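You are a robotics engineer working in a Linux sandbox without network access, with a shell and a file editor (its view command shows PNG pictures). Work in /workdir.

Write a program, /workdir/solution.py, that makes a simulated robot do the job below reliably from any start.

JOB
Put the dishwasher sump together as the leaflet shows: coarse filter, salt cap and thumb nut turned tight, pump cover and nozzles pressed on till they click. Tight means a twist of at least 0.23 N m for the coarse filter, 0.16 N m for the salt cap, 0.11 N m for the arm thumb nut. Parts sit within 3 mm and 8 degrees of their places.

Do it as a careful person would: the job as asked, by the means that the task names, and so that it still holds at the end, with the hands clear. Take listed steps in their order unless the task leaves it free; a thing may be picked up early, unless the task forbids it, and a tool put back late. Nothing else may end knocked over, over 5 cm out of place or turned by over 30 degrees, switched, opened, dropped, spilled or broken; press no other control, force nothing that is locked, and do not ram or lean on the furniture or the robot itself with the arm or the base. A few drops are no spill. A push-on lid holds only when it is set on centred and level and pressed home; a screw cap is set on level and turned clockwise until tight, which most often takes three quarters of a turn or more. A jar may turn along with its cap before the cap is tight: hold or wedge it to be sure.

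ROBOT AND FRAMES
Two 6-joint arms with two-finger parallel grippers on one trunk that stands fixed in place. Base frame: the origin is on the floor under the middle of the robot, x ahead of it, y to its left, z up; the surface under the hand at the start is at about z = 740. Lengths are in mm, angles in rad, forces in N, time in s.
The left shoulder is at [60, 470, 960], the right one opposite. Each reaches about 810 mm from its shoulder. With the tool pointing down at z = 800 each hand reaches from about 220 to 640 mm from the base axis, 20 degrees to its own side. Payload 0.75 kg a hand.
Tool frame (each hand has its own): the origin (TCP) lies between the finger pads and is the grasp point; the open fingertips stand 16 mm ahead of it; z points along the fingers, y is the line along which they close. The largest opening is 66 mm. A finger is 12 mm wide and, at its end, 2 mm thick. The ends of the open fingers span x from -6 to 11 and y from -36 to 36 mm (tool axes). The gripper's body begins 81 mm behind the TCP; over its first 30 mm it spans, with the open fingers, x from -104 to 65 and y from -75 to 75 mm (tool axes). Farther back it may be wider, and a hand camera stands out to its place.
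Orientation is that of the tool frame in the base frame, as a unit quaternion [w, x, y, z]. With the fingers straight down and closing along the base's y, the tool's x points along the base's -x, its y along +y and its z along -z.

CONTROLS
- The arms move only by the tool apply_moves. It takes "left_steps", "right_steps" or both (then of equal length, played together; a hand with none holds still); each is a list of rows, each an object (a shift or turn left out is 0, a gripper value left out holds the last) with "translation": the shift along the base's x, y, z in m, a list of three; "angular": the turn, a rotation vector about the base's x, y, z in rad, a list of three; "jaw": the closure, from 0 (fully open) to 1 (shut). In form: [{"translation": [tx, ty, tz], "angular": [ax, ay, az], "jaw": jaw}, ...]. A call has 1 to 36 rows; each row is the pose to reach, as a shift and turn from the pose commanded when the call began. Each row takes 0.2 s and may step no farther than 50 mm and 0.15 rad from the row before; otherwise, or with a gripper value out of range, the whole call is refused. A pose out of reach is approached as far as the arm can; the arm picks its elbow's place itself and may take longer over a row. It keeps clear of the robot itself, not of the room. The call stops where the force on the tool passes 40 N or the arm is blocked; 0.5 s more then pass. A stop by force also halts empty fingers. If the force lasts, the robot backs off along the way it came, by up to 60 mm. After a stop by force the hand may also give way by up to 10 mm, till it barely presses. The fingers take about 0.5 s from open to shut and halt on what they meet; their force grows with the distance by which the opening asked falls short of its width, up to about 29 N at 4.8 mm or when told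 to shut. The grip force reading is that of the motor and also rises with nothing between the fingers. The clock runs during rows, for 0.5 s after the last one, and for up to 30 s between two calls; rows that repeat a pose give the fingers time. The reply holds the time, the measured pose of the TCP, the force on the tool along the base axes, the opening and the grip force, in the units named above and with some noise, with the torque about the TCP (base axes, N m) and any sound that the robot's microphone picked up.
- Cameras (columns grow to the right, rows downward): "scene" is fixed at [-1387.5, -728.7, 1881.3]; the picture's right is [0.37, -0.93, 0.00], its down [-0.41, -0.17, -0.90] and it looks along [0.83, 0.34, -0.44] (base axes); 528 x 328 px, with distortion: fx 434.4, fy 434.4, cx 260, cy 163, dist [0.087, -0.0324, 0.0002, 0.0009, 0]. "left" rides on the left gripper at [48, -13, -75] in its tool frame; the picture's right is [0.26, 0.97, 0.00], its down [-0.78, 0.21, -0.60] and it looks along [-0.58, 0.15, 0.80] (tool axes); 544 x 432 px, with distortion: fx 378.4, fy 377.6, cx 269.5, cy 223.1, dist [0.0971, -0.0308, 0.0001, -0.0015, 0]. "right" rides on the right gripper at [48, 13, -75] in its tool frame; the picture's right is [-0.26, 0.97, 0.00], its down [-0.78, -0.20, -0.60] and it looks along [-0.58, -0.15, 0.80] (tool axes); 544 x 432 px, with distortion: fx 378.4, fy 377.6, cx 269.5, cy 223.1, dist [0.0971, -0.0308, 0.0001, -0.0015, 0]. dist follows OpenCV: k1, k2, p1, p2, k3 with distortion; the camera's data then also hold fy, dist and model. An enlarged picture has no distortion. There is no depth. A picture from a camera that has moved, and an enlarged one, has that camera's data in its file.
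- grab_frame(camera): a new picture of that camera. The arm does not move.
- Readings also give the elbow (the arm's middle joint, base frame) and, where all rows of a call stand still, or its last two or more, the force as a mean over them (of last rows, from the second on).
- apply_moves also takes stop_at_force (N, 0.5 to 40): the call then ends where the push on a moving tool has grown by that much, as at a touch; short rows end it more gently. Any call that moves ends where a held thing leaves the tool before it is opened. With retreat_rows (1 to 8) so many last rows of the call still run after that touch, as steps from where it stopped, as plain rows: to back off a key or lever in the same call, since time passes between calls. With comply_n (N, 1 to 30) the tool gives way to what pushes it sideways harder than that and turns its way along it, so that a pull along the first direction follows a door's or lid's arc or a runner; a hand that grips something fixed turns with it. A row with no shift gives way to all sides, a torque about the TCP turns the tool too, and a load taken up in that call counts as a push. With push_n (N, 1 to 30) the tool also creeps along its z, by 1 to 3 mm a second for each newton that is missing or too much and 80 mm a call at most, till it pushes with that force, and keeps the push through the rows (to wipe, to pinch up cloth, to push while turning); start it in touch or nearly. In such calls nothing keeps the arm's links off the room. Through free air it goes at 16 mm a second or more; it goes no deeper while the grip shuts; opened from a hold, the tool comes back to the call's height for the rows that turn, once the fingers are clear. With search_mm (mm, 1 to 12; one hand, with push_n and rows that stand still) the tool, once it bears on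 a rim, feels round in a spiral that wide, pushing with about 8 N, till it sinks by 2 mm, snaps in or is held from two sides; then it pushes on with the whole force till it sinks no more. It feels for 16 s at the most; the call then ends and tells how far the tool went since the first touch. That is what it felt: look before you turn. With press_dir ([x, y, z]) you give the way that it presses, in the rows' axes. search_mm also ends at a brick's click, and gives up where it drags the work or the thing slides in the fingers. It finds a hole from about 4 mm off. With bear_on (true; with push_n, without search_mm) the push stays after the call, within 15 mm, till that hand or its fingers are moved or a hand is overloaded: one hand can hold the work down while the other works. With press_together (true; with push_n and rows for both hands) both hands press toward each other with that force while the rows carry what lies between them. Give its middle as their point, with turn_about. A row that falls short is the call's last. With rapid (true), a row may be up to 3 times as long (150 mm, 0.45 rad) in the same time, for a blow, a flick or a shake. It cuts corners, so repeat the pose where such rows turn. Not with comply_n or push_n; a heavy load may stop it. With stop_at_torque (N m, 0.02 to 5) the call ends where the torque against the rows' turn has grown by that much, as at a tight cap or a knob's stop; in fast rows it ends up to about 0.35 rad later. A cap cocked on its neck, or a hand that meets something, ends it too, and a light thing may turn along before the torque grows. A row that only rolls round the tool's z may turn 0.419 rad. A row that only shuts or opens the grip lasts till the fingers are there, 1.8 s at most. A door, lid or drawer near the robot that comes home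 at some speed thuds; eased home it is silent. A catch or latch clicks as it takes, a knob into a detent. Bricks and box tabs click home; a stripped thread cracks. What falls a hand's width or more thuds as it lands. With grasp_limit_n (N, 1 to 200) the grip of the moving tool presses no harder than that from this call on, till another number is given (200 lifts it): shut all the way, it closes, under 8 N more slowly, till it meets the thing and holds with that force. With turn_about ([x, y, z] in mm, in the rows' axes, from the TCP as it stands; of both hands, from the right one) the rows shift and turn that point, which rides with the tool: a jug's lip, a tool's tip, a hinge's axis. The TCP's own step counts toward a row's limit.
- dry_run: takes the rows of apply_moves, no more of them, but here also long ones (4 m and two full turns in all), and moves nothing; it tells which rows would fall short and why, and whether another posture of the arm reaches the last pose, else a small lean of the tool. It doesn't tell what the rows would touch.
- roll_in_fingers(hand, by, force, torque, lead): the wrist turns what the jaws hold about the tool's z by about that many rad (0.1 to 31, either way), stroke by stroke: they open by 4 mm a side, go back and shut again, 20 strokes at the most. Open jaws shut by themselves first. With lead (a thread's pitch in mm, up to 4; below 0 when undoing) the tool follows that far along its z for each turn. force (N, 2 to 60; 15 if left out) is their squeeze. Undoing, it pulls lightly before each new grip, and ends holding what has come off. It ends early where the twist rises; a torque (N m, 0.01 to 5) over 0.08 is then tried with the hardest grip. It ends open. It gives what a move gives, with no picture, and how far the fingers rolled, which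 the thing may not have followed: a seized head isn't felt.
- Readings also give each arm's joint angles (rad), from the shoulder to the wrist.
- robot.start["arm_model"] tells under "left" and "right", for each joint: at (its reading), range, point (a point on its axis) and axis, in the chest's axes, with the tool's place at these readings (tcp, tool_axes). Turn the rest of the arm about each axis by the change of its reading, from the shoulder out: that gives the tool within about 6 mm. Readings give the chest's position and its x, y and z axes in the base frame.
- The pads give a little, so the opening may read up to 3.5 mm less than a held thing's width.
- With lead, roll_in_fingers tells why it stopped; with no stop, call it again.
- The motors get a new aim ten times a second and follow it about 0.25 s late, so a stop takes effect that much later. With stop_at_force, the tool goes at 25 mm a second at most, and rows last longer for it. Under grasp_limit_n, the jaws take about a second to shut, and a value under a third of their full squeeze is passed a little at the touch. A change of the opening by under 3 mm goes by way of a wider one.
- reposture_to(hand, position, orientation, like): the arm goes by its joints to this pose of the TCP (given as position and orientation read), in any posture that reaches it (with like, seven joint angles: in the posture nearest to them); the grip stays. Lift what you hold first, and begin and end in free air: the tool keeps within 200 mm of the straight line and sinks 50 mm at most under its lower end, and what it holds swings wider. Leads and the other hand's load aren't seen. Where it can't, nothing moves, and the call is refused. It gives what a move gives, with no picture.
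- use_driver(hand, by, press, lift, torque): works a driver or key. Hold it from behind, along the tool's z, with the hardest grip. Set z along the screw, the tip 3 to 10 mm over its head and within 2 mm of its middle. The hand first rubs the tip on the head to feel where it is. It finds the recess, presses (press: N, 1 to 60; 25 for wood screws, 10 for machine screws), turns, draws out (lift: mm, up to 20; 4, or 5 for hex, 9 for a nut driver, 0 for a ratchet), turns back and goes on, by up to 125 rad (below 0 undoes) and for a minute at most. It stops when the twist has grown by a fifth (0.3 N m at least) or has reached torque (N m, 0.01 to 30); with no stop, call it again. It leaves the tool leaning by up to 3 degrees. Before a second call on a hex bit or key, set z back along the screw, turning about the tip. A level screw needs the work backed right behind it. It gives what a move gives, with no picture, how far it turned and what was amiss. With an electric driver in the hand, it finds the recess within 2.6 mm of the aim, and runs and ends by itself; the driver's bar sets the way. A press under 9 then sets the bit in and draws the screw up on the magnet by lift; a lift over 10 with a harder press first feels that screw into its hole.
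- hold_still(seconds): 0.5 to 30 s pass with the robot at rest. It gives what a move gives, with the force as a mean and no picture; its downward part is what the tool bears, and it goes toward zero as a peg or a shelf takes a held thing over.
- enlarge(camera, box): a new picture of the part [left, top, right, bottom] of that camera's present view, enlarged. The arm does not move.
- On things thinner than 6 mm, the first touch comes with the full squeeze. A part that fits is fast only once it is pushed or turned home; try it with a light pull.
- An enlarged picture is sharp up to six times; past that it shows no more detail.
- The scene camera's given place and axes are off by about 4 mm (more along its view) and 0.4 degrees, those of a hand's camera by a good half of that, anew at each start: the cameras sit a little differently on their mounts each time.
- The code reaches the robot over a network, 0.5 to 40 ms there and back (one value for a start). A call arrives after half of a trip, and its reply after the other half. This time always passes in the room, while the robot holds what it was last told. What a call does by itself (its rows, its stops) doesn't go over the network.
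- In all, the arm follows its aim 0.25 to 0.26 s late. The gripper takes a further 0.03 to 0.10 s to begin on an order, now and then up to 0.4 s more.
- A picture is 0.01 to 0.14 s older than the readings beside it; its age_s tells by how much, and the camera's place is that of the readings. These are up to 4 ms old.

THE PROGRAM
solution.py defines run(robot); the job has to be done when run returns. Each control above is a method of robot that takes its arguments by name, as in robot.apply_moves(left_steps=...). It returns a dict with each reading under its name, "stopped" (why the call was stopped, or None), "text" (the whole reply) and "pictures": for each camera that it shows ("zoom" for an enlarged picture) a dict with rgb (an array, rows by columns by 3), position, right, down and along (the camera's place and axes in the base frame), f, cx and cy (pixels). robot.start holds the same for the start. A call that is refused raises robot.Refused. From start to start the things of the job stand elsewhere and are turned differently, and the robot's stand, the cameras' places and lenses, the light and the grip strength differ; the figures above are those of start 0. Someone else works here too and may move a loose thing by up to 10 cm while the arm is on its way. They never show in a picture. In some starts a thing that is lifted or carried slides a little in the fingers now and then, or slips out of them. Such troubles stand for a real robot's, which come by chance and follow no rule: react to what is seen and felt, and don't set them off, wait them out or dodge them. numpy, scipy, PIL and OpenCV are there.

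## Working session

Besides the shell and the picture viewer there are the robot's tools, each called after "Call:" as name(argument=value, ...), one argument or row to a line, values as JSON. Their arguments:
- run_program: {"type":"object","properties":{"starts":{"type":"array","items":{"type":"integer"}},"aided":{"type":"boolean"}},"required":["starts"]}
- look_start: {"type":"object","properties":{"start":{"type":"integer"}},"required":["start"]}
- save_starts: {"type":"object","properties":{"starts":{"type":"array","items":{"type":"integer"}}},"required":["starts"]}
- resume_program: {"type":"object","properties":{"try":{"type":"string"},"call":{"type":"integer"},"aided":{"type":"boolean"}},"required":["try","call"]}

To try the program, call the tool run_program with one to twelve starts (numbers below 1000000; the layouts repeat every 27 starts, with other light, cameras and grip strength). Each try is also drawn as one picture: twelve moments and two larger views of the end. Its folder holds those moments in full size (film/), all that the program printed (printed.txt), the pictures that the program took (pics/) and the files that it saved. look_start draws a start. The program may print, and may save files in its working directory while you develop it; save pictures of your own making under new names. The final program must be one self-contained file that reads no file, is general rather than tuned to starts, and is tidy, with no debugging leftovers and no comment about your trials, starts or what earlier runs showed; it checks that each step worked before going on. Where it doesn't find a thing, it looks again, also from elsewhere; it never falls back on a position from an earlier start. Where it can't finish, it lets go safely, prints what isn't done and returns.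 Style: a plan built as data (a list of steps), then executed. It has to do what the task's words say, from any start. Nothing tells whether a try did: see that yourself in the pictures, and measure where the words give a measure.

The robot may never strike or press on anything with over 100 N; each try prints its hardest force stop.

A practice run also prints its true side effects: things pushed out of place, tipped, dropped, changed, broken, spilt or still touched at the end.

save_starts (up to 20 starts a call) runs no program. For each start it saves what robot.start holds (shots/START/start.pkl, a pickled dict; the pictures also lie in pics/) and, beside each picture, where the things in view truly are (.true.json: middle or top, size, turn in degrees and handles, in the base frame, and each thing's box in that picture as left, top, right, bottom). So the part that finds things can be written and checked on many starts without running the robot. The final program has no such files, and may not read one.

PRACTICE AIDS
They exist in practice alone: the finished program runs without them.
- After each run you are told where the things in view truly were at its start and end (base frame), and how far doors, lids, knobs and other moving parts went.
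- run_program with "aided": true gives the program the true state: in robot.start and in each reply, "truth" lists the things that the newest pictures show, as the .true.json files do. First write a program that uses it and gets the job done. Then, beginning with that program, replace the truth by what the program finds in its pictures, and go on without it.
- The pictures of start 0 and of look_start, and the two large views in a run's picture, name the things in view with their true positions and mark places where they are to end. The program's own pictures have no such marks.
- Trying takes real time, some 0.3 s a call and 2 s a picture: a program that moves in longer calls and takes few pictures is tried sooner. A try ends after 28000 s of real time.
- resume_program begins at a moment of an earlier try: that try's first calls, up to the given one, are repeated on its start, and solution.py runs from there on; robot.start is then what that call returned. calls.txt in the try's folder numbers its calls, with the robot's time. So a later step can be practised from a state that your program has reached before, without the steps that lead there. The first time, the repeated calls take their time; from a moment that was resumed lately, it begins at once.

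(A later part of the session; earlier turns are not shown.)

Call:
run_program(
  starts=[325,328,330,332,333,335,336,338,342,371,347,340],
  aided=true,
)

```text
start 325: the program ran to its end; ended at 1529 s after 1029 calls; force stops 0; side effects: none; picture: runs/041_start325/film.png
truly, at the start (base frame, mm): dishwasher sump middle [519.0, -60.0, 798.0], turned -84.0 degrees; sump seal middle [431.0, 188.0, 751.0], turned -90.0 degrees; flat screen middle [578.0, 138.0, 750.0], turned -100.0 degrees; fine filter middle [310.0, 244.0, 769.0], turned 95.0 degrees; pump impeller middle [477.0, -233.0, 753.0], turned -132.0 degrees; bearing ring middle [316.0, -108.0, 744.0], turned -59.0 degrees; spray arm middle [391.0, -65.0, 750.0], turned -91.0 degrees; coarse filter middle [594.0, -257.0, 773.0], turned 69.0 degrees; pump cover middle [457.0, -305.0, 756.0], turned -77.0 degrees; salt cap middle [361.0, -308.0, 750.0], turned -141.0 degrees; arm thumb nut middle [284.0, -308.0, 749.0], turned 69.0 degrees; blue nozzle middle [240.0, -31.0, 747.0], turned 62.0 degrees; orange nozzle middle [390.0, 98.0, 749.0], turned -104.0 degrees; orange nozzle middle [331.0, 76.0, 749.0], turned -13.0 degrees; trap cup middle [393.0, 267.0, 764.0], turned -90.0 degrees; outlet pipe middle [310.0, 305.0, 777.0], turned -90.0 degrees
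truly, at the end (base frame, mm): dishwasher sump middle [510.0, -69.0, 798.0], turned -89.0 degrees; flat screen middle [509.0, 0.0, 800.0], turned -89.0 degrees; fine filter middle [501.0, -2.0, 779.0], turned 117.0 degrees; bearing ring middle [544.0, -78.0, 828.0], turned -78.0 degrees; spray arm middle [545.0, -78.0, 842.0], turned -87.0 degrees; coarse filter middle [501.0, -1.0, 795.0], turned -90.0 degrees; pump cover middle [467.0, -80.0, 802.0], turned -94.0 degrees; salt cap middle [480.0, -156.0, 798.0], turned -170.0 degrees; arm thumb nut middle [544.0, -78.0, 855.0], turned -132.0 degrees; orange nozzle middle [539.0, 28.0, 855.0], turned -94.0 degrees; blue nozzle middle [542.0, -18.0, 853.0], turned -39.0 degrees; orange nozzle middle [550.0, -183.0, 855.0], turned -49.0 degrees; yellow baby bottle middle [400.0, -405.0, 796.0], turned -90.0 degrees; upturned half bowl middle [460.0, 485.0, 793.0], turned -90.0 degrees; dip tube middle [395.0, 347.0, 774.0], turned -90.0 degrees; outlet pipe middle [310.0, 305.0, 777.0], turned -90.0 degrees
The sump is put together.
calls 1030 min 54 cpu 233 MB 260 troubles ['the spray arm is not where it was']

start 328: the program ran to its end; ended at 1656 s after 1126 calls; force stops 0; side effects: none; picture: runs/041_start328/film.png
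truly, at the start (base frame, mm): dishwasher sump middle [523.0, 4.0, 798.0], turned -98.0 degrees; sump seal middle [397.0, 222.0, 751.0], turned -95.0 degrees; flat screen middle [545.0, 195.0, 750.0], turned -90.0 degrees; fine filter middle [316.0, 213.0, 769.0], turned 26.0 degrees; pump impeller middle [322.0, -172.0, 753.0], turned -132.0 degrees; bearing ring middle [455.0, -164.0, 744.0], turned 150.0 degrees; spray arm middle [310.0, -5.0, 750.0], turned -90.0 degrees; coarse filter middle [594.0, -283.0, 773.0], turned -10.0 degrees; pump cover middle [484.0, -234.0, 756.0], turned -27.0 degrees; salt cap middle [370.0, -249.0, 750.0], turned -108.0 degrees; arm thumb nut middle [257.0, -163.0, 749.0], turned 107.0 degrees; blue nozzle middle [494.0, 280.0, 747.0], turned -138.0 degrees; orange nozzle middle [304.0, 153.0, 749.0], turned -47.0 degrees; blue nozzle middle [384.0, -6.0, 747.0], turned -108.0 degrees; orange nozzle middle [371.0, 43.0, 749.0], turned -26.0 degrees; seal rest middle [397.0, 222.0, 744.0], turned -95.0 degrees
truly, at the end (base frame, mm): dishwasher sump middle [516.0, -3.0, 798.0], turned -101.0 degrees; flat screen middle [529.0, 63.0, 800.0], turned -101.0 degrees; fine filter middle [522.0, 65.0, 779.0], turned 27.0 degrees; bearing ring middle [548.0, -20.0, 828.0], turned 147.0 degrees; spray arm middle [547.0, -19.0, 842.0], turned -100.0 degrees; coarse filter middle [521.0, 65.0, 795.0], turned 173.0 degrees; pump cover middle [471.0, -5.0, 802.0], turned -7.0 degrees; salt cap middle [468.0, -82.0, 798.0], turned -129.0 degrees; arm thumb nut middle [547.0, -20.0, 855.0], turned -95.0 degrees; orange nozzle middle [529.0, -123.0, 855.0], turned -85.0 degrees; blue nozzle middle [558.0, 39.0, 853.0], turned -90.0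 degrees; orange nozzle middle [567.0, 85.0, 855.0], turned -17.0 degrees; yellow baby bottle middle [400.0, -355.0, 796.0], turned -90.0 degrees; outlet pipe middle [310.0, 355.0, 777.0], turned -90.0 degrees; dip tube middle [395.0, 397.0, 774.0], turned -90.0 degrees; bottle teat middle [315.0, -418.0, 758.0], turned -90.0 degrees
The sump is put together.
calls 1127 min 56 cpu 258 MB 254 troubles ['the flat screen is not where it was']

start 330: the program ran to its end; ended at 1612 s after 1111 calls; force stops 0; side effects: none; picture: runs/041_start330/film.png
truly, at the start (base frame, mm): dishwasher sump middle [545.0, 102.0, 798.0], turned -99.0 degrees; sump seal middle [402.0, 295.0, 751.0], turned -86.0 degrees; flat screen middle [538.0, 298.0, 750.0], turned -88.0 degrees; fine filter middle [323.0, 272.0, 769.0], turned -86.0 degrees; pump impeller middle [375.0, 70.0, 753.0], turned -121.0 degrees; bearing ring middle [377.0, 199.0, 744.0], turned -22.0 degrees; spray arm middle [310.0, 95.0, 750.0], turned -90.0 degrees; coarse filter middle [571.0, -119.0, 773.0], turned 4.0 degrees; pump cover middle [491.0, -85.0, 756.0], turned -27.0 degrees; salt cap middle [331.0, -113.0, 750.0], turned 119.0 degrees; arm thumb nut middle [253.0, 81.0, 749.0], turned -82.0 degrees; blue nozzle middle [246.0, 342.0, 747.0], turned -88.0 degrees; orange nozzle middle [328.0, 357.0, 749.0], turned -81.0 degrees; blue nozzle middle [377.0, 141.0, 747.0], turned -101.0 degrees; orange nozzle middle [401.0, 15.0, 749.0], turned -132.0 degrees; seal rest middle [402.0, 295.0, 744.0], turned -86.0 degrees
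truly, at the end (base frame, mm): dishwasher sump middle [543.0, 96.0, 798.0], turned -99.0 degrees; flat screen middle [554.0, 163.0, 800.0], turned -99.0 degrees; fine filter middle [546.0, 164.0, 779.0], turned -75.0 degrees; spray arm middle [575.0, 81.0, 842.0], turned -97.0 degrees; coarse filter middle [546.0, 165.0, 795.0], turned -123.0 degrees; pump cover middle [498.0, 94.0, 802.0], turned 34.0 degrees; salt cap middle [497.0, 17.0, 798.0], turned 129.0 degrees; arm thumb nut middle [575.0, 81.0, 855.0], turned 125.0 degrees; blue nozzle middle [568.0, 21.0, 853.0], turned 114.0 degrees; orange nozzle middle [563.0, -24.0, 855.0], turned -127.0 degrees; blue nozzle middle [582.0, 140.0, 853.0], turned -77.0 degrees; orange nozzle middle [587.0, 186.0, 855.0], turned -103.0 degrees; outlet pipe middle [310.0, 455.0, 777.0], turned -90.0 degrees; trap cup middle [393.0, 417.0, 764.0], turned -90.0 degrees; dip tube middle [395.0, 497.0, 774.0], turned -90.0 degrees; bottle teat middle [315.0, -386.0, 758.0], turned -90.0 degrees
The sump is put together.
calls 1112 min 55 cpu 223 MB 261 troubles []

start 332: the program ran to its end; ended at 1610 s after 1074 calls; force stops 0; side effects: none; picture: runs/041_start332/film.png
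truly, at the start (base frame, mm): dishwasher sump middle [522.0, -43.0, 798.0], turned -89.0 degrees; sump seal middle [437.0, 169.0, 751.0], turned -79.0 degrees; flat screen middle [610.0, 156.0, 750.0], turned -106.0 degrees; fine filter middle [317.0, 178.0, 769.0], turned -120.0 degrees; pump impeller middle [383.0, -24.0, 753.0], turned 120.0 degrees; bearing ring middle [622.0, -239.0, 744.0], turned -51.0 degrees; spray arm middle [283.0, -46.0, 750.0], turned -94.0 degrees; coarse filter middle [604.0, -321.0, 773.0], turned -150.0 degrees; pump cover middle [367.0, -195.0, 756.0], turned -133.0 degrees; salt cap middle [323.0, -286.0, 750.0], turned 66.0 degrees; arm thumb nut middle [439.0, -302.0, 749.0], turned -45.0 degrees; blue nozzle middle [404.0, 55.0, 747.0], turned -133.0 degrees; orange nozzle middle [662.0, -118.0, 749.0], turned 140.0 degrees; blue nozzle middle [363.0, -131.0, 747.0], turned 69.0 degrees; orange nozzle middle [541.0, -269.0, 749.0], turned -84.0 degrees; yellow baby bottle middle [400.0, -405.0, 796.0], turned -90.0 degrees
truly, at the end (base frame, mm): dishwasher sump middle [516.0, -49.0, 798.0], turned -91.0 degrees; flat screen middle [517.0, 19.0, 800.0], turned -91.0 degrees; bearing ring middle [549.0, -59.0, 828.0], turned -12.0 degrees; spray arm middle [549.0, -60.0, 842.0], turned -91.0 degrees; coarse filter middle [509.0, 20.0, 795.0], turned 103.0 degrees; pump cover middle [471.0, -57.0, 802.0], turned -133.0 degrees; salt cap middle [481.0, -134.0, 798.0], turned 75.0 degrees; arm thumb nut middle [549.0, -59.0, 855.0], turned 151.0 degrees; orange nozzle middle [552.0, 46.0, 855.0], turned 168.0 degrees; blue nozzle middle [551.0, 0.0, 853.0], turned 87.0 degrees; orange nozzle middle [547.0, -165.0, 855.0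], turned -76.0 degrees; yellow baby bottle middle [400.0, -405.0, 796.0], turned -90.0 degrees; dip tube middle [395.0, 347.0, 774.0], turned -90.0 degrees; outlet pipe middle [310.0, 305.0, 777.0], turned -90.0 degrees; upturned half bowl middle [460.0, 485.0, 793.0], turned -90.0 degrees; bottle teat middle [315.0, -400.0, 758.0], turned -90.0 degrees
The sump is put together.
calls 1075 min 58 cpu 227 MB 254 troubles []

start 333: the program ran to its end; ended at 1547 s after 1066 calls; force stops 0; side effects: none; picture: runs/041_start333/film.png
truly, at the start (base frame, mm): dishwasher sump middle [525.0, 85.0, 798.0], turned -90.0 degrees; sump seal middle [418.0, 256.0, 751.0], turned -87.0 degrees; flat screen middle [575.0, 313.0, 750.0], turned -98.0 degrees; fine filter middle [325.0, 313.0, 769.0], turned -151.0 degrees; pump impeller middle [389.0, 154.0, 753.0], turned 25.0 degrees; bearing ring middle [282.0, -113.0, 744.0], turned 142.0 degrees; spray arm middle [310.0, 95.0, 750.0], turned -90.0 degrees; coarse filter middle [580.0, -135.0, 773.0], turned 96.0 degrees; pump cover middle [380.0, 21.0, 756.0], turned -105.0 degrees; salt cap middle [474.0, -136.0, 750.0], turned 163.0 degrees; arm thumb nut middle [370.0, -147.0, 749.0], turned 121.0 degrees; blue nozzle middle [318.0, -57.0, 747.0], turned -34.0 degrees; orange nozzle middle [345.0, -98.0, 749.0], turned 79.0 degrees; blue nozzle middle [524.0, -62.0, 747.0], turned 97.0 degrees; orange nozzle middle [401.0, 81.0, 749.0], turned -20.0 degrees; seal rest middle [418.0, 256.0, 744.0], turned -87.0 degrees
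truly, at the end (base frame, mm): dishwasher sump middle [516.0, 87.0, 798.0], turned -91.0 degrees; flat screen middle [517.0, 155.0, 800.0], turned -91.0 degrees; spray arm middle [549.0, 77.0, 842.0], turned -92.0 degrees; coarse filter middle [509.0, 155.0, 795.0], turned -37.0 degrees; pump cover middle [472.0, 78.0, 802.0], turned -86.0 degrees; salt cap middle [482.0, 2.0, 798.0], turned 149.0 degrees; arm thumb nut middle [550.0, 77.0, 855.0], turned 158.0 degrees; blue nozzle middle [551.0, 137.0, 853.0], turned -4.0 degrees; orange nozzle middle [546.0, -28.0, 855.0], turned 79.0 degrees; blue nozzle middle [548.0, 17.0, 853.0], turned 97.0 degrees; orange nozzle middle [553.0, 183.0, 855.0], turned -22.0 degrees; outlet pipe middle [310.0, 455.0, 777.0], turned -90.0 degrees; dip tube middle [395.0, 497.0, 774.0], turned -90.0 degrees; vent insert middle [315.0, -475.0, 749.0], turned -90.0 degrees; yellow baby bottle middle [400.0, -255.0, 796.0], turned -90.0 degrees; pink collar middle [410.0, -455.0, 749.0], turned -90.0 degrees
The sump is put together.
calls 1067 min 54 cpu 216 MB 264 troubles ['the salt cap is not where it was']

start 335: the program ran to its end; ended at 1823 s after 1178 calls; force stops 0; side effects: none; picture: runs/041_start335/film.png
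truly, at the start (base frame, mm): dishwasher sump middle [532.0, 76.0, 798.0], turned -95.0 degrees; sump seal middle [396.0, 235.0, 751.0], turned -101.0 degrees; flat screen middle [558.0, 303.0, 750.0], turned -95.0 degrees; fine filter middle [306.0, 325.0, 769.0], turned 12.0 degrees; pump impeller middle [434.0, -91.0, 753.0], turned -34.0 degrees; spray arm middle [322.0, 88.0, 750.0], turned -87.0 degrees; coarse filter middle [553.0, -173.0, 773.0], turned -62.0 degrees; pump cover middle [330.0, -105.0, 756.0], turned -64.0 degrees; salt cap middle [684.0, -184.0, 750.0], turned 43.0 degrees; arm thumb nut middle [392.0, 47.0, 749.0], turned -16.0 degrees; blue nozzle middle [456.0, 381.0, 747.0], turned 30.0 degrees; blue nozzle middle [368.0, -195.0, 747.0], turned -123.0 degrees; orange nozzle middle [471.0, -156.0, 749.0], turned -89.0 degrees; yellow baby bottle middle [400.0, -255.0, 796.0], turned -90.0 degrees; trap cup middle [393.0, 417.0, 764.0], turned -90.0 degrees; bottle teat middle [315.0, -250.0, 758.0], turned -90.0 degrees
truly, at the end (base frame, mm): dishwasher sump middle [523.0, 76.0, 798.0], turned -97.0 degrees; flat screen middle [531.0, 143.0, 800.0], turned -97.0 degrees; spray arm middle [556.0, 62.0, 842.0], turned -95.0 degrees; coarse filter middle [523.0, 144.0, 795.0], turned 118.0 degrees; pump cover middle [478.0, 71.0, 802.0], turned -41.0 degrees; salt cap middle [481.0, -6.0, 798.0], turned 67.0 degrees; arm thumb nut middle [556.0, 62.0, 855.0], turned 7.0 degrees; blue nozzle middle [561.0, 122.0, 853.0], turned -72.0 degrees; orange nozzle middle [565.0, 167.0, 855.0], turned -94.0 degrees; blue nozzle middle [550.0, 2.0, 853.0], turned 40.0 degrees; orange nozzle middle [546.0, -43.0, 855.0], turned -23.0 degrees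; outlet pipe middle [310.0, 455.0, 777.0], turned -90.0 degrees; trap cup middle [393.0, 417.0, 764.0], turned -90.0 degrees; dip tube middle [395.0, 497.0, 774.0], turned -90.0 degrees; vent insert middle [315.0, -475.0, 749.0], turned -90.0 degrees; pink collar middle [410.0, -455.0, 749.0], turned -90.0 degrees
The sump is put together.
calls 1179 min 59 cpu 317 MB 261 troubles ['the spray arm is not where it was', 'the spray arm is not where it was', 'the spray arm is not where it was']

start 336: the program ran to its end; ended at 1797 s after 1202 calls; force stops 0; side effects: none; picture: runs/041_start336/film.png
truly, at the start (base frame, mm): dishwasher sump middle [575.0, 85.0, 798.0], turned -90.0 degrees; sump seal middle [417.0, 319.0, 751.0], turned -63.0 degrees; flat screen middle [634.0, 285.0, 750.0], turned -75.0 degrees; fine filter middle [440.0, 40.0, 769.0], turned -25.0 degrees; pump impeller middle [557.0, -101.0, 753.0], turned -85.0 degrees; bearing ring middle [324.0, -76.0, 744.0], turned -175.0 degrees; spray arm middle [369.0, 126.0, 750.0], turned -92.0 degrees; coarse filter middle [648.0, -165.0, 773.0], turned 75.0 degrees; pump cover middle [530.0, -172.0, 756.0], turned 179.0 degrees; salt cap middle [445.0, -130.0, 750.0], turned -90.0 degrees; arm thumb nut middle [305.0, 86.0, 749.0], turned -79.0 degrees; blue nozzle middle [412.0, -42.0, 747.0], turned 143.0 degrees; blue nozzle middle [503.0, -106.0, 747.0], turned 161.0 degrees; orange nozzle middle [359.0, -198.0, 749.0], turned -72.0 degrees; yellow baby bottle middle [450.0, -255.0, 796.0], turned -90.0 degrees; bottle teat middle [365.0, -250.0, 758.0], turned -90.0 degrees
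truly, at the end (base frame, mm): dishwasher sump middle [551.0, 88.0, 798.0], turned -91.0 degrees; flat screen middle [554.0, 156.0, 800.0], turned -92.0 degrees; fine filter middle [545.0, 157.0, 779.0], turned -7.0 degrees; spray arm middle [586.0, 77.0, 842.0], turned 88.0 degrees; coarse filter middle [545.0, 157.0, 795.0], turned -34.0 degrees; pump cover middle [507.0, 80.0, 802.0], turned -172.0 degrees; salt cap middle [518.0, 3.0, 798.0], turned -72.0 degrees; arm thumb nut middle [585.0, 78.0, 855.0], turned -33.0 degrees; blue nozzle middle [583.0, 17.0, 853.0], turned 162.0 degrees; orange nozzle middle [590.0, 183.0, 855.0], turned -179.0 degrees; blue nozzle middle [588.0, 137.0, 853.0], turned -153.0 degrees; outlet pipe middle [360.0, 455.0, 777.0], turned -90.0 degrees; trap cup middle [443.0, 417.0, 764.0], turned -90.0 degrees; bottle teat middle [365.0, -386.0, 758.0], turned -90.0 degrees; dip tube middle [445.0, 497.0, 774.0], turned -90.0 degrees; vent insert middle [365.0, -475.0, 749.0], turned -90.0 degrees
The sump is put together.
calls 1203 min 60 cpu 332 MB 353 troubles ['the coarse filter is not where it was']

start 338: the program ran to its end; ended at 967 s after 583 calls; force stops 0; side effects: dw arm is still touched; picture: runs/041_start338/film.png
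truly, at the start (base frame, mm): dishwasher sump middle [535.0, -95.0, 798.0], turned -55.0 degrees; sump seal middle [442.0, 148.0, 751.0], turned -101.0 degrees; flat screen middle [584.0, 141.0, 750.0], turned 21.0 degrees; fine filter middle [319.0, 152.0, 769.0], turned 44.0 degrees; pump impeller middle [648.0, -316.0, 753.0], turned 0.0 degrees; bearing ring middle [370.0, -54.0, 744.0], turned 31.0 degrees; spray arm middle [301.0, -42.0, 750.0], turned -86.0 degrees; coarse filter middle [574.0, -320.0, 773.0], turned -98.0 degrees; pump cover middle [455.0, -284.0, 756.0], turned -94.0 degrees; salt cap middle [352.0, -278.0, 750.0], turned -100.0 degrees; arm thumb nut middle [279.0, -244.0, 749.0], turned 156.0 degrees; blue nozzle middle [439.0, 211.0, 747.0], turned 17.0 degrees; orange nozzle middle [321.0, -341.0, 749.0], turned 85.0 degrees; blue nozzle middle [519.0, -276.0, 747.0], turned 68.0 degrees; orange nozzle middle [363.0, 48.0, 749.0], turned 61.0 degrees; yellow baby bottle middle [400.0, -405.0, 796.0], turned -90.0 degrees
truly, at the end (base frame, mm): dishwasher sump middle [534.0, -95.0, 798.0], turned -55.0 degrees; flat screen middle [494.0, -40.0, 800.0], turned -54.0 degrees; fine filter middle [488.0, -44.0, 779.0], turned 18.0 degrees; bearing ring middle [567.0, -84.0, 828.0], turned 18.0 degrees; coarse filter middle [488.0, -44.0, 795.0], turned 167.0 degrees; pump cover middle [504.0, -129.0, 802.0], turned -78.0 degrees; salt cap middle [558.0, -184.0, 798.0], turned -94.0 degrees; arm thumb nut middle [279.0, -244.0, 749.0], turned 156.0 degrees; orange nozzle middle [321.0, -341.0, 749.0], turned 85.0 degrees; yellow baby bottle middle [400.0, -405.0, 796.0], turned -90.0 degrees; dip tube middle [395.0, 347.0, 774.0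], turned -90.0 degrees; upturned half bowl middle [460.0, 485.0, 793.0], turned -90.0 degrees; outlet pipe middle [310.0, 305.0, 777.0], turned -90.0 degrees; bottle teat middle [315.0, -400.0, 758.0], turned -90.0 degrees; green baby bottle middle [485.0, -405.0, 796.0], turned -90.0 degrees; bottle teat middle [315.0, -468.0, 758.0], turned -90.0 degrees
Not done: spray arm, thumb nut, blue nozzle, blue nozzle, orange nozzle, orange nozzle (no hand can bring the spray arm to its place).
calls 584 min 34 cpu 220 MB 266 troubles ['the spray arm is not where it was', 'no hand can bring the spray arm to its place', 'no hand can bring the spray arm to its place', 'no hand can bring the spray arm to its place', 'no hand can bring the spray arm to its place', 'no hand can bring the spray arm to its place']

start 342: the program ran to its end; ended at 1872 s after 1217 calls; force stops 0; side effects: none; picture: runs/041_start342/film.png
truly, at the start (base frame, mm): dishwasher sump middle [537.0, -46.0, 798.0], turned 79.0 degrees; sump seal middle [402.0, 167.0, 751.0], turned -99.0 degrees; flat screen middle [539.0, 151.0, 750.0], turned -92.0 degrees; fine filter middle [383.0, 17.0, 769.0], turned -120.0 degrees; pump impeller middle [587.0, -232.0, 753.0], turned -66.0 degrees; bearing ring middle [357.0, -323.0, 744.0], turned -21.0 degrees; spray arm middle [310.0, -55.0, 750.0], turned -90.0 degrees; coarse filter middle [771.0, -320.0, 773.0], turned -66.0 degrees; pump cover middle [666.0, -252.0, 756.0], turned 174.0 degrees; salt cap middle [398.0, -248.0, 750.0], turned 111.0 degrees; arm thumb nut middle [252.0, -88.0, 749.0], turned -40.0 degrees; orange nozzle middle [509.0, 223.0, 749.0], turned -7.0 degrees; blue nozzle middle [294.0, 251.0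, 747.0], turned -143.0 degrees; orange nozzle middle [492.0, -225.0, 749.0], turned 158.0 degrees; seal rest middle [402.0, 167.0, 744.0], turned -99.0 degrees; trap cup middle [393.0, 267.0, 764.0], turned -90.0 degrees
truly, at the end (base frame, mm): dishwasher sump middle [530.0, -44.0, 798.0], turned 80.0 degrees; flat screen middle [518.0, -110.0, 800.0], turned 80.0 degrees; fine filter middle [526.0, -112.0, 779.0], turned -128.0 degrees; bearing ring middle [498.0, -28.0, 828.0], turned 149.0 degrees; spray arm middle [498.0, -28.0, 842.0], turned -100.0 degrees; coarse filter middle [525.0, -112.0, 795.0], turned -36.0 degrees; pump cover middle [575.0, -42.0, 802.0], turned -113.0 degrees; salt cap middle [576.0, 35.0, 798.0], turned 150.0 degrees; arm thumb nut middle [498.0, -28.0, 855.0], turned -72.0 degrees; orange nozzle middle [517.0, 76.0, 855.0], turned -148.0 degrees; blue nozzle middle [509.0, 31.0, 853.0], turned 67.0 degrees; orange nozzle middle [479.0, -131.0, 855.0], turned 139.0 degrees; yellow baby bottle middle [400.0, -405.0, 796.0], turned -90.0 degrees; upturned half bowl middle [460.0, 485.0, 793.0], turned -90.0 degrees; dip tube middle [395.0, 347.0, 774.0], turned -90.0 degrees; outlet pipe middle [310.0, 305.0, 777.0], turned -90.0 degrees
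The sump is put together.
calls 1218 min 61 cpu 310 MB 288 troubles ['the pump cover is not where it was', 'the spray arm is not where it was']

start 371: the program ran to its end; ended at 1770 s after 1185 calls; force stops 0; side effects: none; picture: runs/041_start371/film.png
truly, at the start (base frame, mm): dishwasher sump middle [636.0, -64.0, 798.0], turned -93.0 degrees; sump seal middle [468.0, 166.0, 751.0], turned -89.0 degrees; flat screen middle [657.0, 152.0, 750.0], turned 110.0 degrees; fine filter middle [385.0, 204.0, 769.0], turned -26.0 degrees; pump impeller middle [739.0, -356.0, 753.0], turned -86.0 degrees; bearing ring middle [677.0, -222.0, 744.0], turned -160.0 degrees; spray arm middle [410.0, -55.0, 750.0], turned -90.0 degrees; coarse filter middle [671.0, -322.0, 773.0], turned 88.0 degrees; pump cover middle [544.0, -286.0, 756.0], turned -65.0 degrees; salt cap middle [422.0, -297.0, 750.0], turned 66.0 degrees; arm thumb nut middle [345.0, -58.0, 749.0], turned -43.0 degrees; blue nozzle middle [503.0, -131.0, 747.0], turned 179.0 degrees; orange nozzle middle [485.0, 106.0, 749.0], turned 28.0 degrees; blue nozzle middle [457.0, -35.0, 747.0], turned -96.0 degrees; orange nozzle middle [516.0, -203.0, 749.0], turned -147.0 degrees; seal rest middle [468.0, 166.0, 744.0], turned -89.0 degrees
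truly, at the end (base frame, mm): dishwasher sump middle [548.0, -73.0, 798.0], turned -96.0 degrees; flat screen middle [556.0, -6.0, 800.0], turned -97.0 degrees; fine filter middle [548.0, -4.0, 779.0], turned 167.0 degrees; bearing ring middle [581.0, -86.0, 828.0], turned -167.0 degrees; spray arm middle [581.0, -86.0, 842.0], turned -99.0 degrees; coarse filter middle [548.0, -5.0, 795.0], turned -26.0 degrees; pump cover middle [504.0, -78.0, 802.0], turned -52.0 degrees; salt cap middle [507.0, -155.0, 798.0], turned 70.0 degrees; arm thumb nut middle [581.0, -87.0, 855.0], turned -53.0 degrees; blue nozzle middle [590.0, -27.0, 853.0], turned 38.0 degrees; orange nozzle middle [597.0, 18.0, 855.0], turned 18.0 degrees; blue nozzle middle [572.0, -146.0, 853.0], turned -54.0 degrees; orange nozzle middle [565.0, -191.0, 855.0], turned 155.0 degrees; yellow baby bottle middle [500.0, -405.0, 796.0], turned -90.0 degrees; bottle teat middle [415.0, -400.0, 758.0], turned -90.0 degrees; bottle teat middle [415.0, -468.0, 758.0], turned -90.0 degrees
The sump is put together.
calls 1186 min 61 cpu 340 MB 274 troubles []

start 347: the program ran to its end; ended at 1767 s after 1168 calls; force stops 0; side effects: none; picture: runs/041_start347/film.png
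truly, at the start (base frame, mm): dishwasher sump middle [550.0, 32.0, 798.0], turned -85.0 degrees; sump seal middle [375.0, 191.0, 751.0], turned -58.0 degrees; flat screen middle [574.0, 258.0, 750.0], turned -77.0 degrees; fine filter middle [287.0, 131.0, 769.0], turned 152.0 degrees; pump impeller middle [342.0, 36.0, 753.0], turned -144.0 degrees; bearing ring middle [263.0, -251.0, 744.0], turned -165.0 degrees; spray arm middle [278.0, -51.0, 750.0], turned 88.0 degrees; coarse filter middle [536.0, -147.0, 773.0], turned -120.0 degrees; pump cover middle [664.0, -177.0, 756.0], turned 143.0 degrees; salt cap middle [406.0, -134.0, 750.0], turned -179.0 degrees; arm thumb nut middle [318.0, -227.0, 749.0], turned 27.0 degrees; blue nozzle middle [472.0, 208.0, 747.0], turned -145.0 degrees; orange nozzle middle [409.0, -198.0, 749.0], turned -39.0 degrees; blue nozzle middle [373.0, 282.0, 747.0], turned 153.0 degrees; orange nozzle middle [391.0, 38.0, 749.0], turned 77.0 degrees; seal rest middle [375.0, 191.0, 744.0], turned -58.0 degrees
truly, at the end (base frame, mm): dishwasher sump middle [538.0, 44.0, 798.0], turned -84.0 degrees; flat screen middle [531.0, 111.0, 800.0], turned -84.0 degrees; bearing ring middle [572.0, 38.0, 828.0], turned -152.0 degrees; spray arm middle [572.0, 37.0, 842.0], turned 98.0 degrees; coarse filter middle [522.0, 111.0, 795.0], turned 81.0 degrees; pump cover middle [495.0, 29.0, 802.0], turned 160.0 degrees; salt cap middle [515.0, -45.0, 798.0], turned -172.0 degrees; arm thumb nut middle [572.0, 38.0, 855.0], turned 71.0 degrees; blue nozzle middle [564.0, 97.0, 853.0], turned -146.0 degrees; orange nozzle middle [586.0, -67.0, 855.0], turned 130.0 degrees; orange nozzle middle [558.0, 142.0, 855.0], turned 92.0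 degrees; outlet pipe middle [310.0, 405.0, 777.0], turned -90.0 degrees; dip tube middle [395.0, 447.0, 774.0], turned -90.0 degrees; trap cup middle [393.0, 367.0, 764.0], turned -90.0 degrees; yellow baby bottle middle [400.0, -305.0, 796.0], turned -90.0 degrees; bottle teat middle [315.0, -436.0, 758.0], turned -90.0 degrees
The sump is put together.
calls 1169 min 60 cpu 288 MB 261 troubles ['the spray arm is not where it was']

start 340: the program ran to its end; ended at 2065 s after 1411 calls; force stops 0; side effects: none; picture: runs/041_start340/film.png
truly, at the start (base frame, mm): dishwasher sump middle [612.0, -102.0, 798.0], turned 96.0 degrees; sump seal middle [506.0, 109.0, 751.0], turned -82.0 degrees; flat screen middle [633.0, 96.0, 750.0], turned -91.0 degrees; fine filter middle [331.0, 156.0, 769.0], turned -4.0 degrees; pump impeller middle [468.0, -106.0, 753.0], turned -135.0 degrees; bearing ring middle [485.0, -309.0, 744.0], turned 78.0 degrees; spray arm middle [394.0, -87.0, 750.0], turned -95.0 degrees; coarse filter middle [710.0, -381.0, 773.0], turned -21.0 degrees; pump cover middle [568.0, -320.0, 756.0], turned 142.0 degrees; salt cap middle [384.0, -312.0, 750.0], turned -80.0 degrees; arm thumb nut middle [367.0, -387.0, 749.0], turned 145.0 degrees; blue nozzle middle [428.0, 112.0, 747.0], turned 168.0 degrees; orange nozzle middle [650.0, -333.0, 749.0], turned 68.0 degrees; blue nozzle middle [470.0, 26.0, 747.0], turned 144.0 degrees; orange nozzle middle [640.0, -380.0, 749.0], turned -80.0 degrees; trap cup middle [443.0, 217.0, 764.0], turned -90.0 degrees
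truly, at the end (base frame, mm): dishwasher sump middle [572.0, -92.0, 798.0], turned 95.0 degrees; flat screen middle [577.0, -160.0, 800.0], turned 95.0 degrees; fine filter middle [585.0, -159.0, 779.0], turned -40.0 degrees; spray arm middle [537.0, -86.0, 842.0], turned -85.0 degrees; coarse filter middle [585.0, -159.0, 795.0], turned -176.0 degrees; pump cover middle [615.0, -79.0, 802.0], turned 156.0 degrees; salt cap middle [596.0, -4.0, 798.0], turned 61.0 degrees; arm thumb nut middle [537.0, -85.0, 855.0], turned -133.0 degrees; blue nozzle middle [531.0, -26.0, 853.0], turned 174.0 degrees; orange nozzle middle [527.0, 20.0, 855.0], turned 102.0 degrees; blue nozzle middle [542.0, -145.0, 853.0], turned 111.0 degrees; orange nozzle middle [546.0, -191.0, 855.0], turned -53.0 degrees; yellow baby bottle middle [450.0, -455.0, 796.0], turned -90.0 degrees; bottle teat middle [365.0, -450.0, 758.0], turned -90.0 degrees; upturned half bowl middle [510.0, 435.0, 793.0], turned -90.0 degrees; bottle teat middle [365.0, -518.0, 758.0], turned -90.0 degrees
The sump is put together.
calls 1412 min 69 cpu 393 MB 270 troubles ['the fingers did not get down round the seal', 'the orange nozzle is not where it was', 'the orange nozzle has tipped in the fingers']
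```

```bash
cd /workdir; cat dev/t.sh; tail -60 runs/041_start338/trace.txt | cut -c1-220
```

```text
#!/bin/bash
# t.sh run pattern [width]
grep -E "$2" /workdir/runs/$1/trace.txt | grep -v "head pan" | sed -E 's/ +/ /g; s/\[ /[/g; s/ \]/]/g' | cut -c1-${3:-170}
[527] sight left spray arm True 0.91 342 f 390 sur 9 [299.46 -42.48  -0.14   0.01   0.05  94.35]
[527] lower miss [ -1.72  -0.97 -24.26]
[528] lower miss [-0.96  0.52 -8.18]
[529] lower miss [-1.25  2.02 -2.66]
[530] lower miss [ 0.37 -0.42  0.13]
[531] shut hand left thing spray arm width 36.80 expected 37.40 miss [ 0.37 -0.42  0.13]
[533] sight left spray arm True 0.79 335 f 390 sur 6 [  3.43  -0.05  17.19 174.83  39.63   0.35]
[533] held thing spray arm change [-0.92 -0.09  1.56  0.    0.28  0.49]
[534] travel left 773.17 miss [-0.45  0.86 -1.57]
[535] sight left spray arm True 0.79 334 f 390 sur 0 [  3.48  -0.08  17.11 174.88  39.58   0.2 ]
[536] lower miss [ 0.57 -1.45 -8.66]
[537] lower miss [-0.48  0.26 -1.81]
[538] enter over 4.71 behind 0.00 force [-0.2  0.1  1.6] miss [-0.34 -0.07]
[539] enter over 0.95 behind -1.26 force [-4.9  6.7  2.7] miss [ 0.81 -2.02]
[540] enter over -0.35 behind -0.06 force [-2.6  2.8  2. ] miss [0.17 0.9 ]
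[543] route spray arm right merit -20.78 tilt,way,yaw [  36.    -25.78 -180.  ] [] 
[544] travel left 784.29 miss [0.14 1.04 1.53]
[545] travel right 844.20 miss [1.21 0.18 2.25]
[546] sight right spray arm True 0.92 378 f 390 sur 0 [308.05  88.75  -0.     0.04   0.01  90.51]
[547] travel right 812.94 miss [ 1.62 -0.13  0.75]
[548] sight right spray arm True 0.95 318 f 390 sur 0 [308.    88.48   0.05  -0.01   0.    90.38]
[548] lower miss [ -1.93  -0.55 -23.7 ]
[549] lower miss [ 0.55 -0.13 -8.48]
[550] lower miss [ 0.66  0.54 -0.02]
[551] shut hand right thing spray arm width 36.80 expected 37.40 miss [ 0.66  0.54 -0.02]
[553] sight right spray arm True 0.77 301 f 390 sur 26 [   9.3     0.62   18.25  -29.68 -140.05   14.41]
[553] held thing spray arm change [-0.04  0.34  1.22  3.26  1.92 -0.75]
[554] TEXT heard: thud
[554] STOPPED stopped in row 10 (right hand): the held thing left the tool; the commanded pose is now the measured one
[555] travel right 887.29 miss [-164.14  135.14  -13.79]
[555] TROUBLE what the spray arm is not where it was
[559] travel right 906.06 miss [-0.55  0.37  1.3 ]
[560] travel left 1056.98 miss [ 2.03  0.16 -1.4 ]
[562] travel left 1011.41 miss [ 3.44  0.58 -1.86]
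[564] travel left 1009.73 miss [ 2.34  0.26 -2.9 ]
[566] travel left 999.54 miss [ 2.59  1.4  -1.86]
[568] travel left 997.72 miss [ 1.36  0.21 -1.49]
[569] travel right 1058.15 miss [ 0.15 -0.74  1.34]
[571] travel right 1012.82 miss [ 0.12 -0.47  0.96]
[573] travel right 999.23 miss [ 0.54 -0.08 -0.45]
[575] travel right 998.56 miss [-0.76  0.44  1.36]
[576] travel left 887.00 miss [ 4.1   0.99 -1.09]
[577] candidate thing spray arm at [642. 340. 740.] up 1.00 share 0.31 count 309 gap 0.87
[578] travel left 886.29 miss [ 1.97  0.5  -0.05]
[579] travel right 887.94 miss [ 0.3  -0.55  0.9 ]
[580] candidate thing spray arm at [ 650. -470.  740.] up 1.00 share 0.22 count 337 gap 0.92
[581] travel right 888.85 miss [-0.76  0.   -0.41]
[582] candidate thing spray arm at [704. -40. 740.] up 1.00 share 0.66 count 272 gap 0.79
[582] sight right spray arm True 0.66 272 f 390 sur 0 [686.78 -33.52   0.55   0.     0.    88.75]
[582] route spray arm left merit -inf tilt,way,yaw [   0.   -205.78    0.  ] [] 
[582] TROUBLE what no hand can bring the spray arm to its place
[582] route spray arm left merit -inf tilt,way,yaw [   0.   -205.78    0.  ] [] 
[582] TROUBLE what no hand can bring the spray arm to its place
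[582] route spray arm left merit -inf tilt,way,yaw [   0.   -205.78    0.  ] [] 
[582] TROUBLE what no hand can bring the spray arm to its place
[582] route spray arm left merit -inf tilt,way,yaw [   0.   -205.78    0.  ] [] 
[582] TROUBLE what no hand can bring the spray arm to its place
[582] route spray arm left merit -inf tilt,way,yaw [   0.   -205.78    0.  ] [] 
[582] TROUBLE what no hand can bring the spray arm to its place
[583] travel right 907.13 miss [0.96 0.34 2.27]
```

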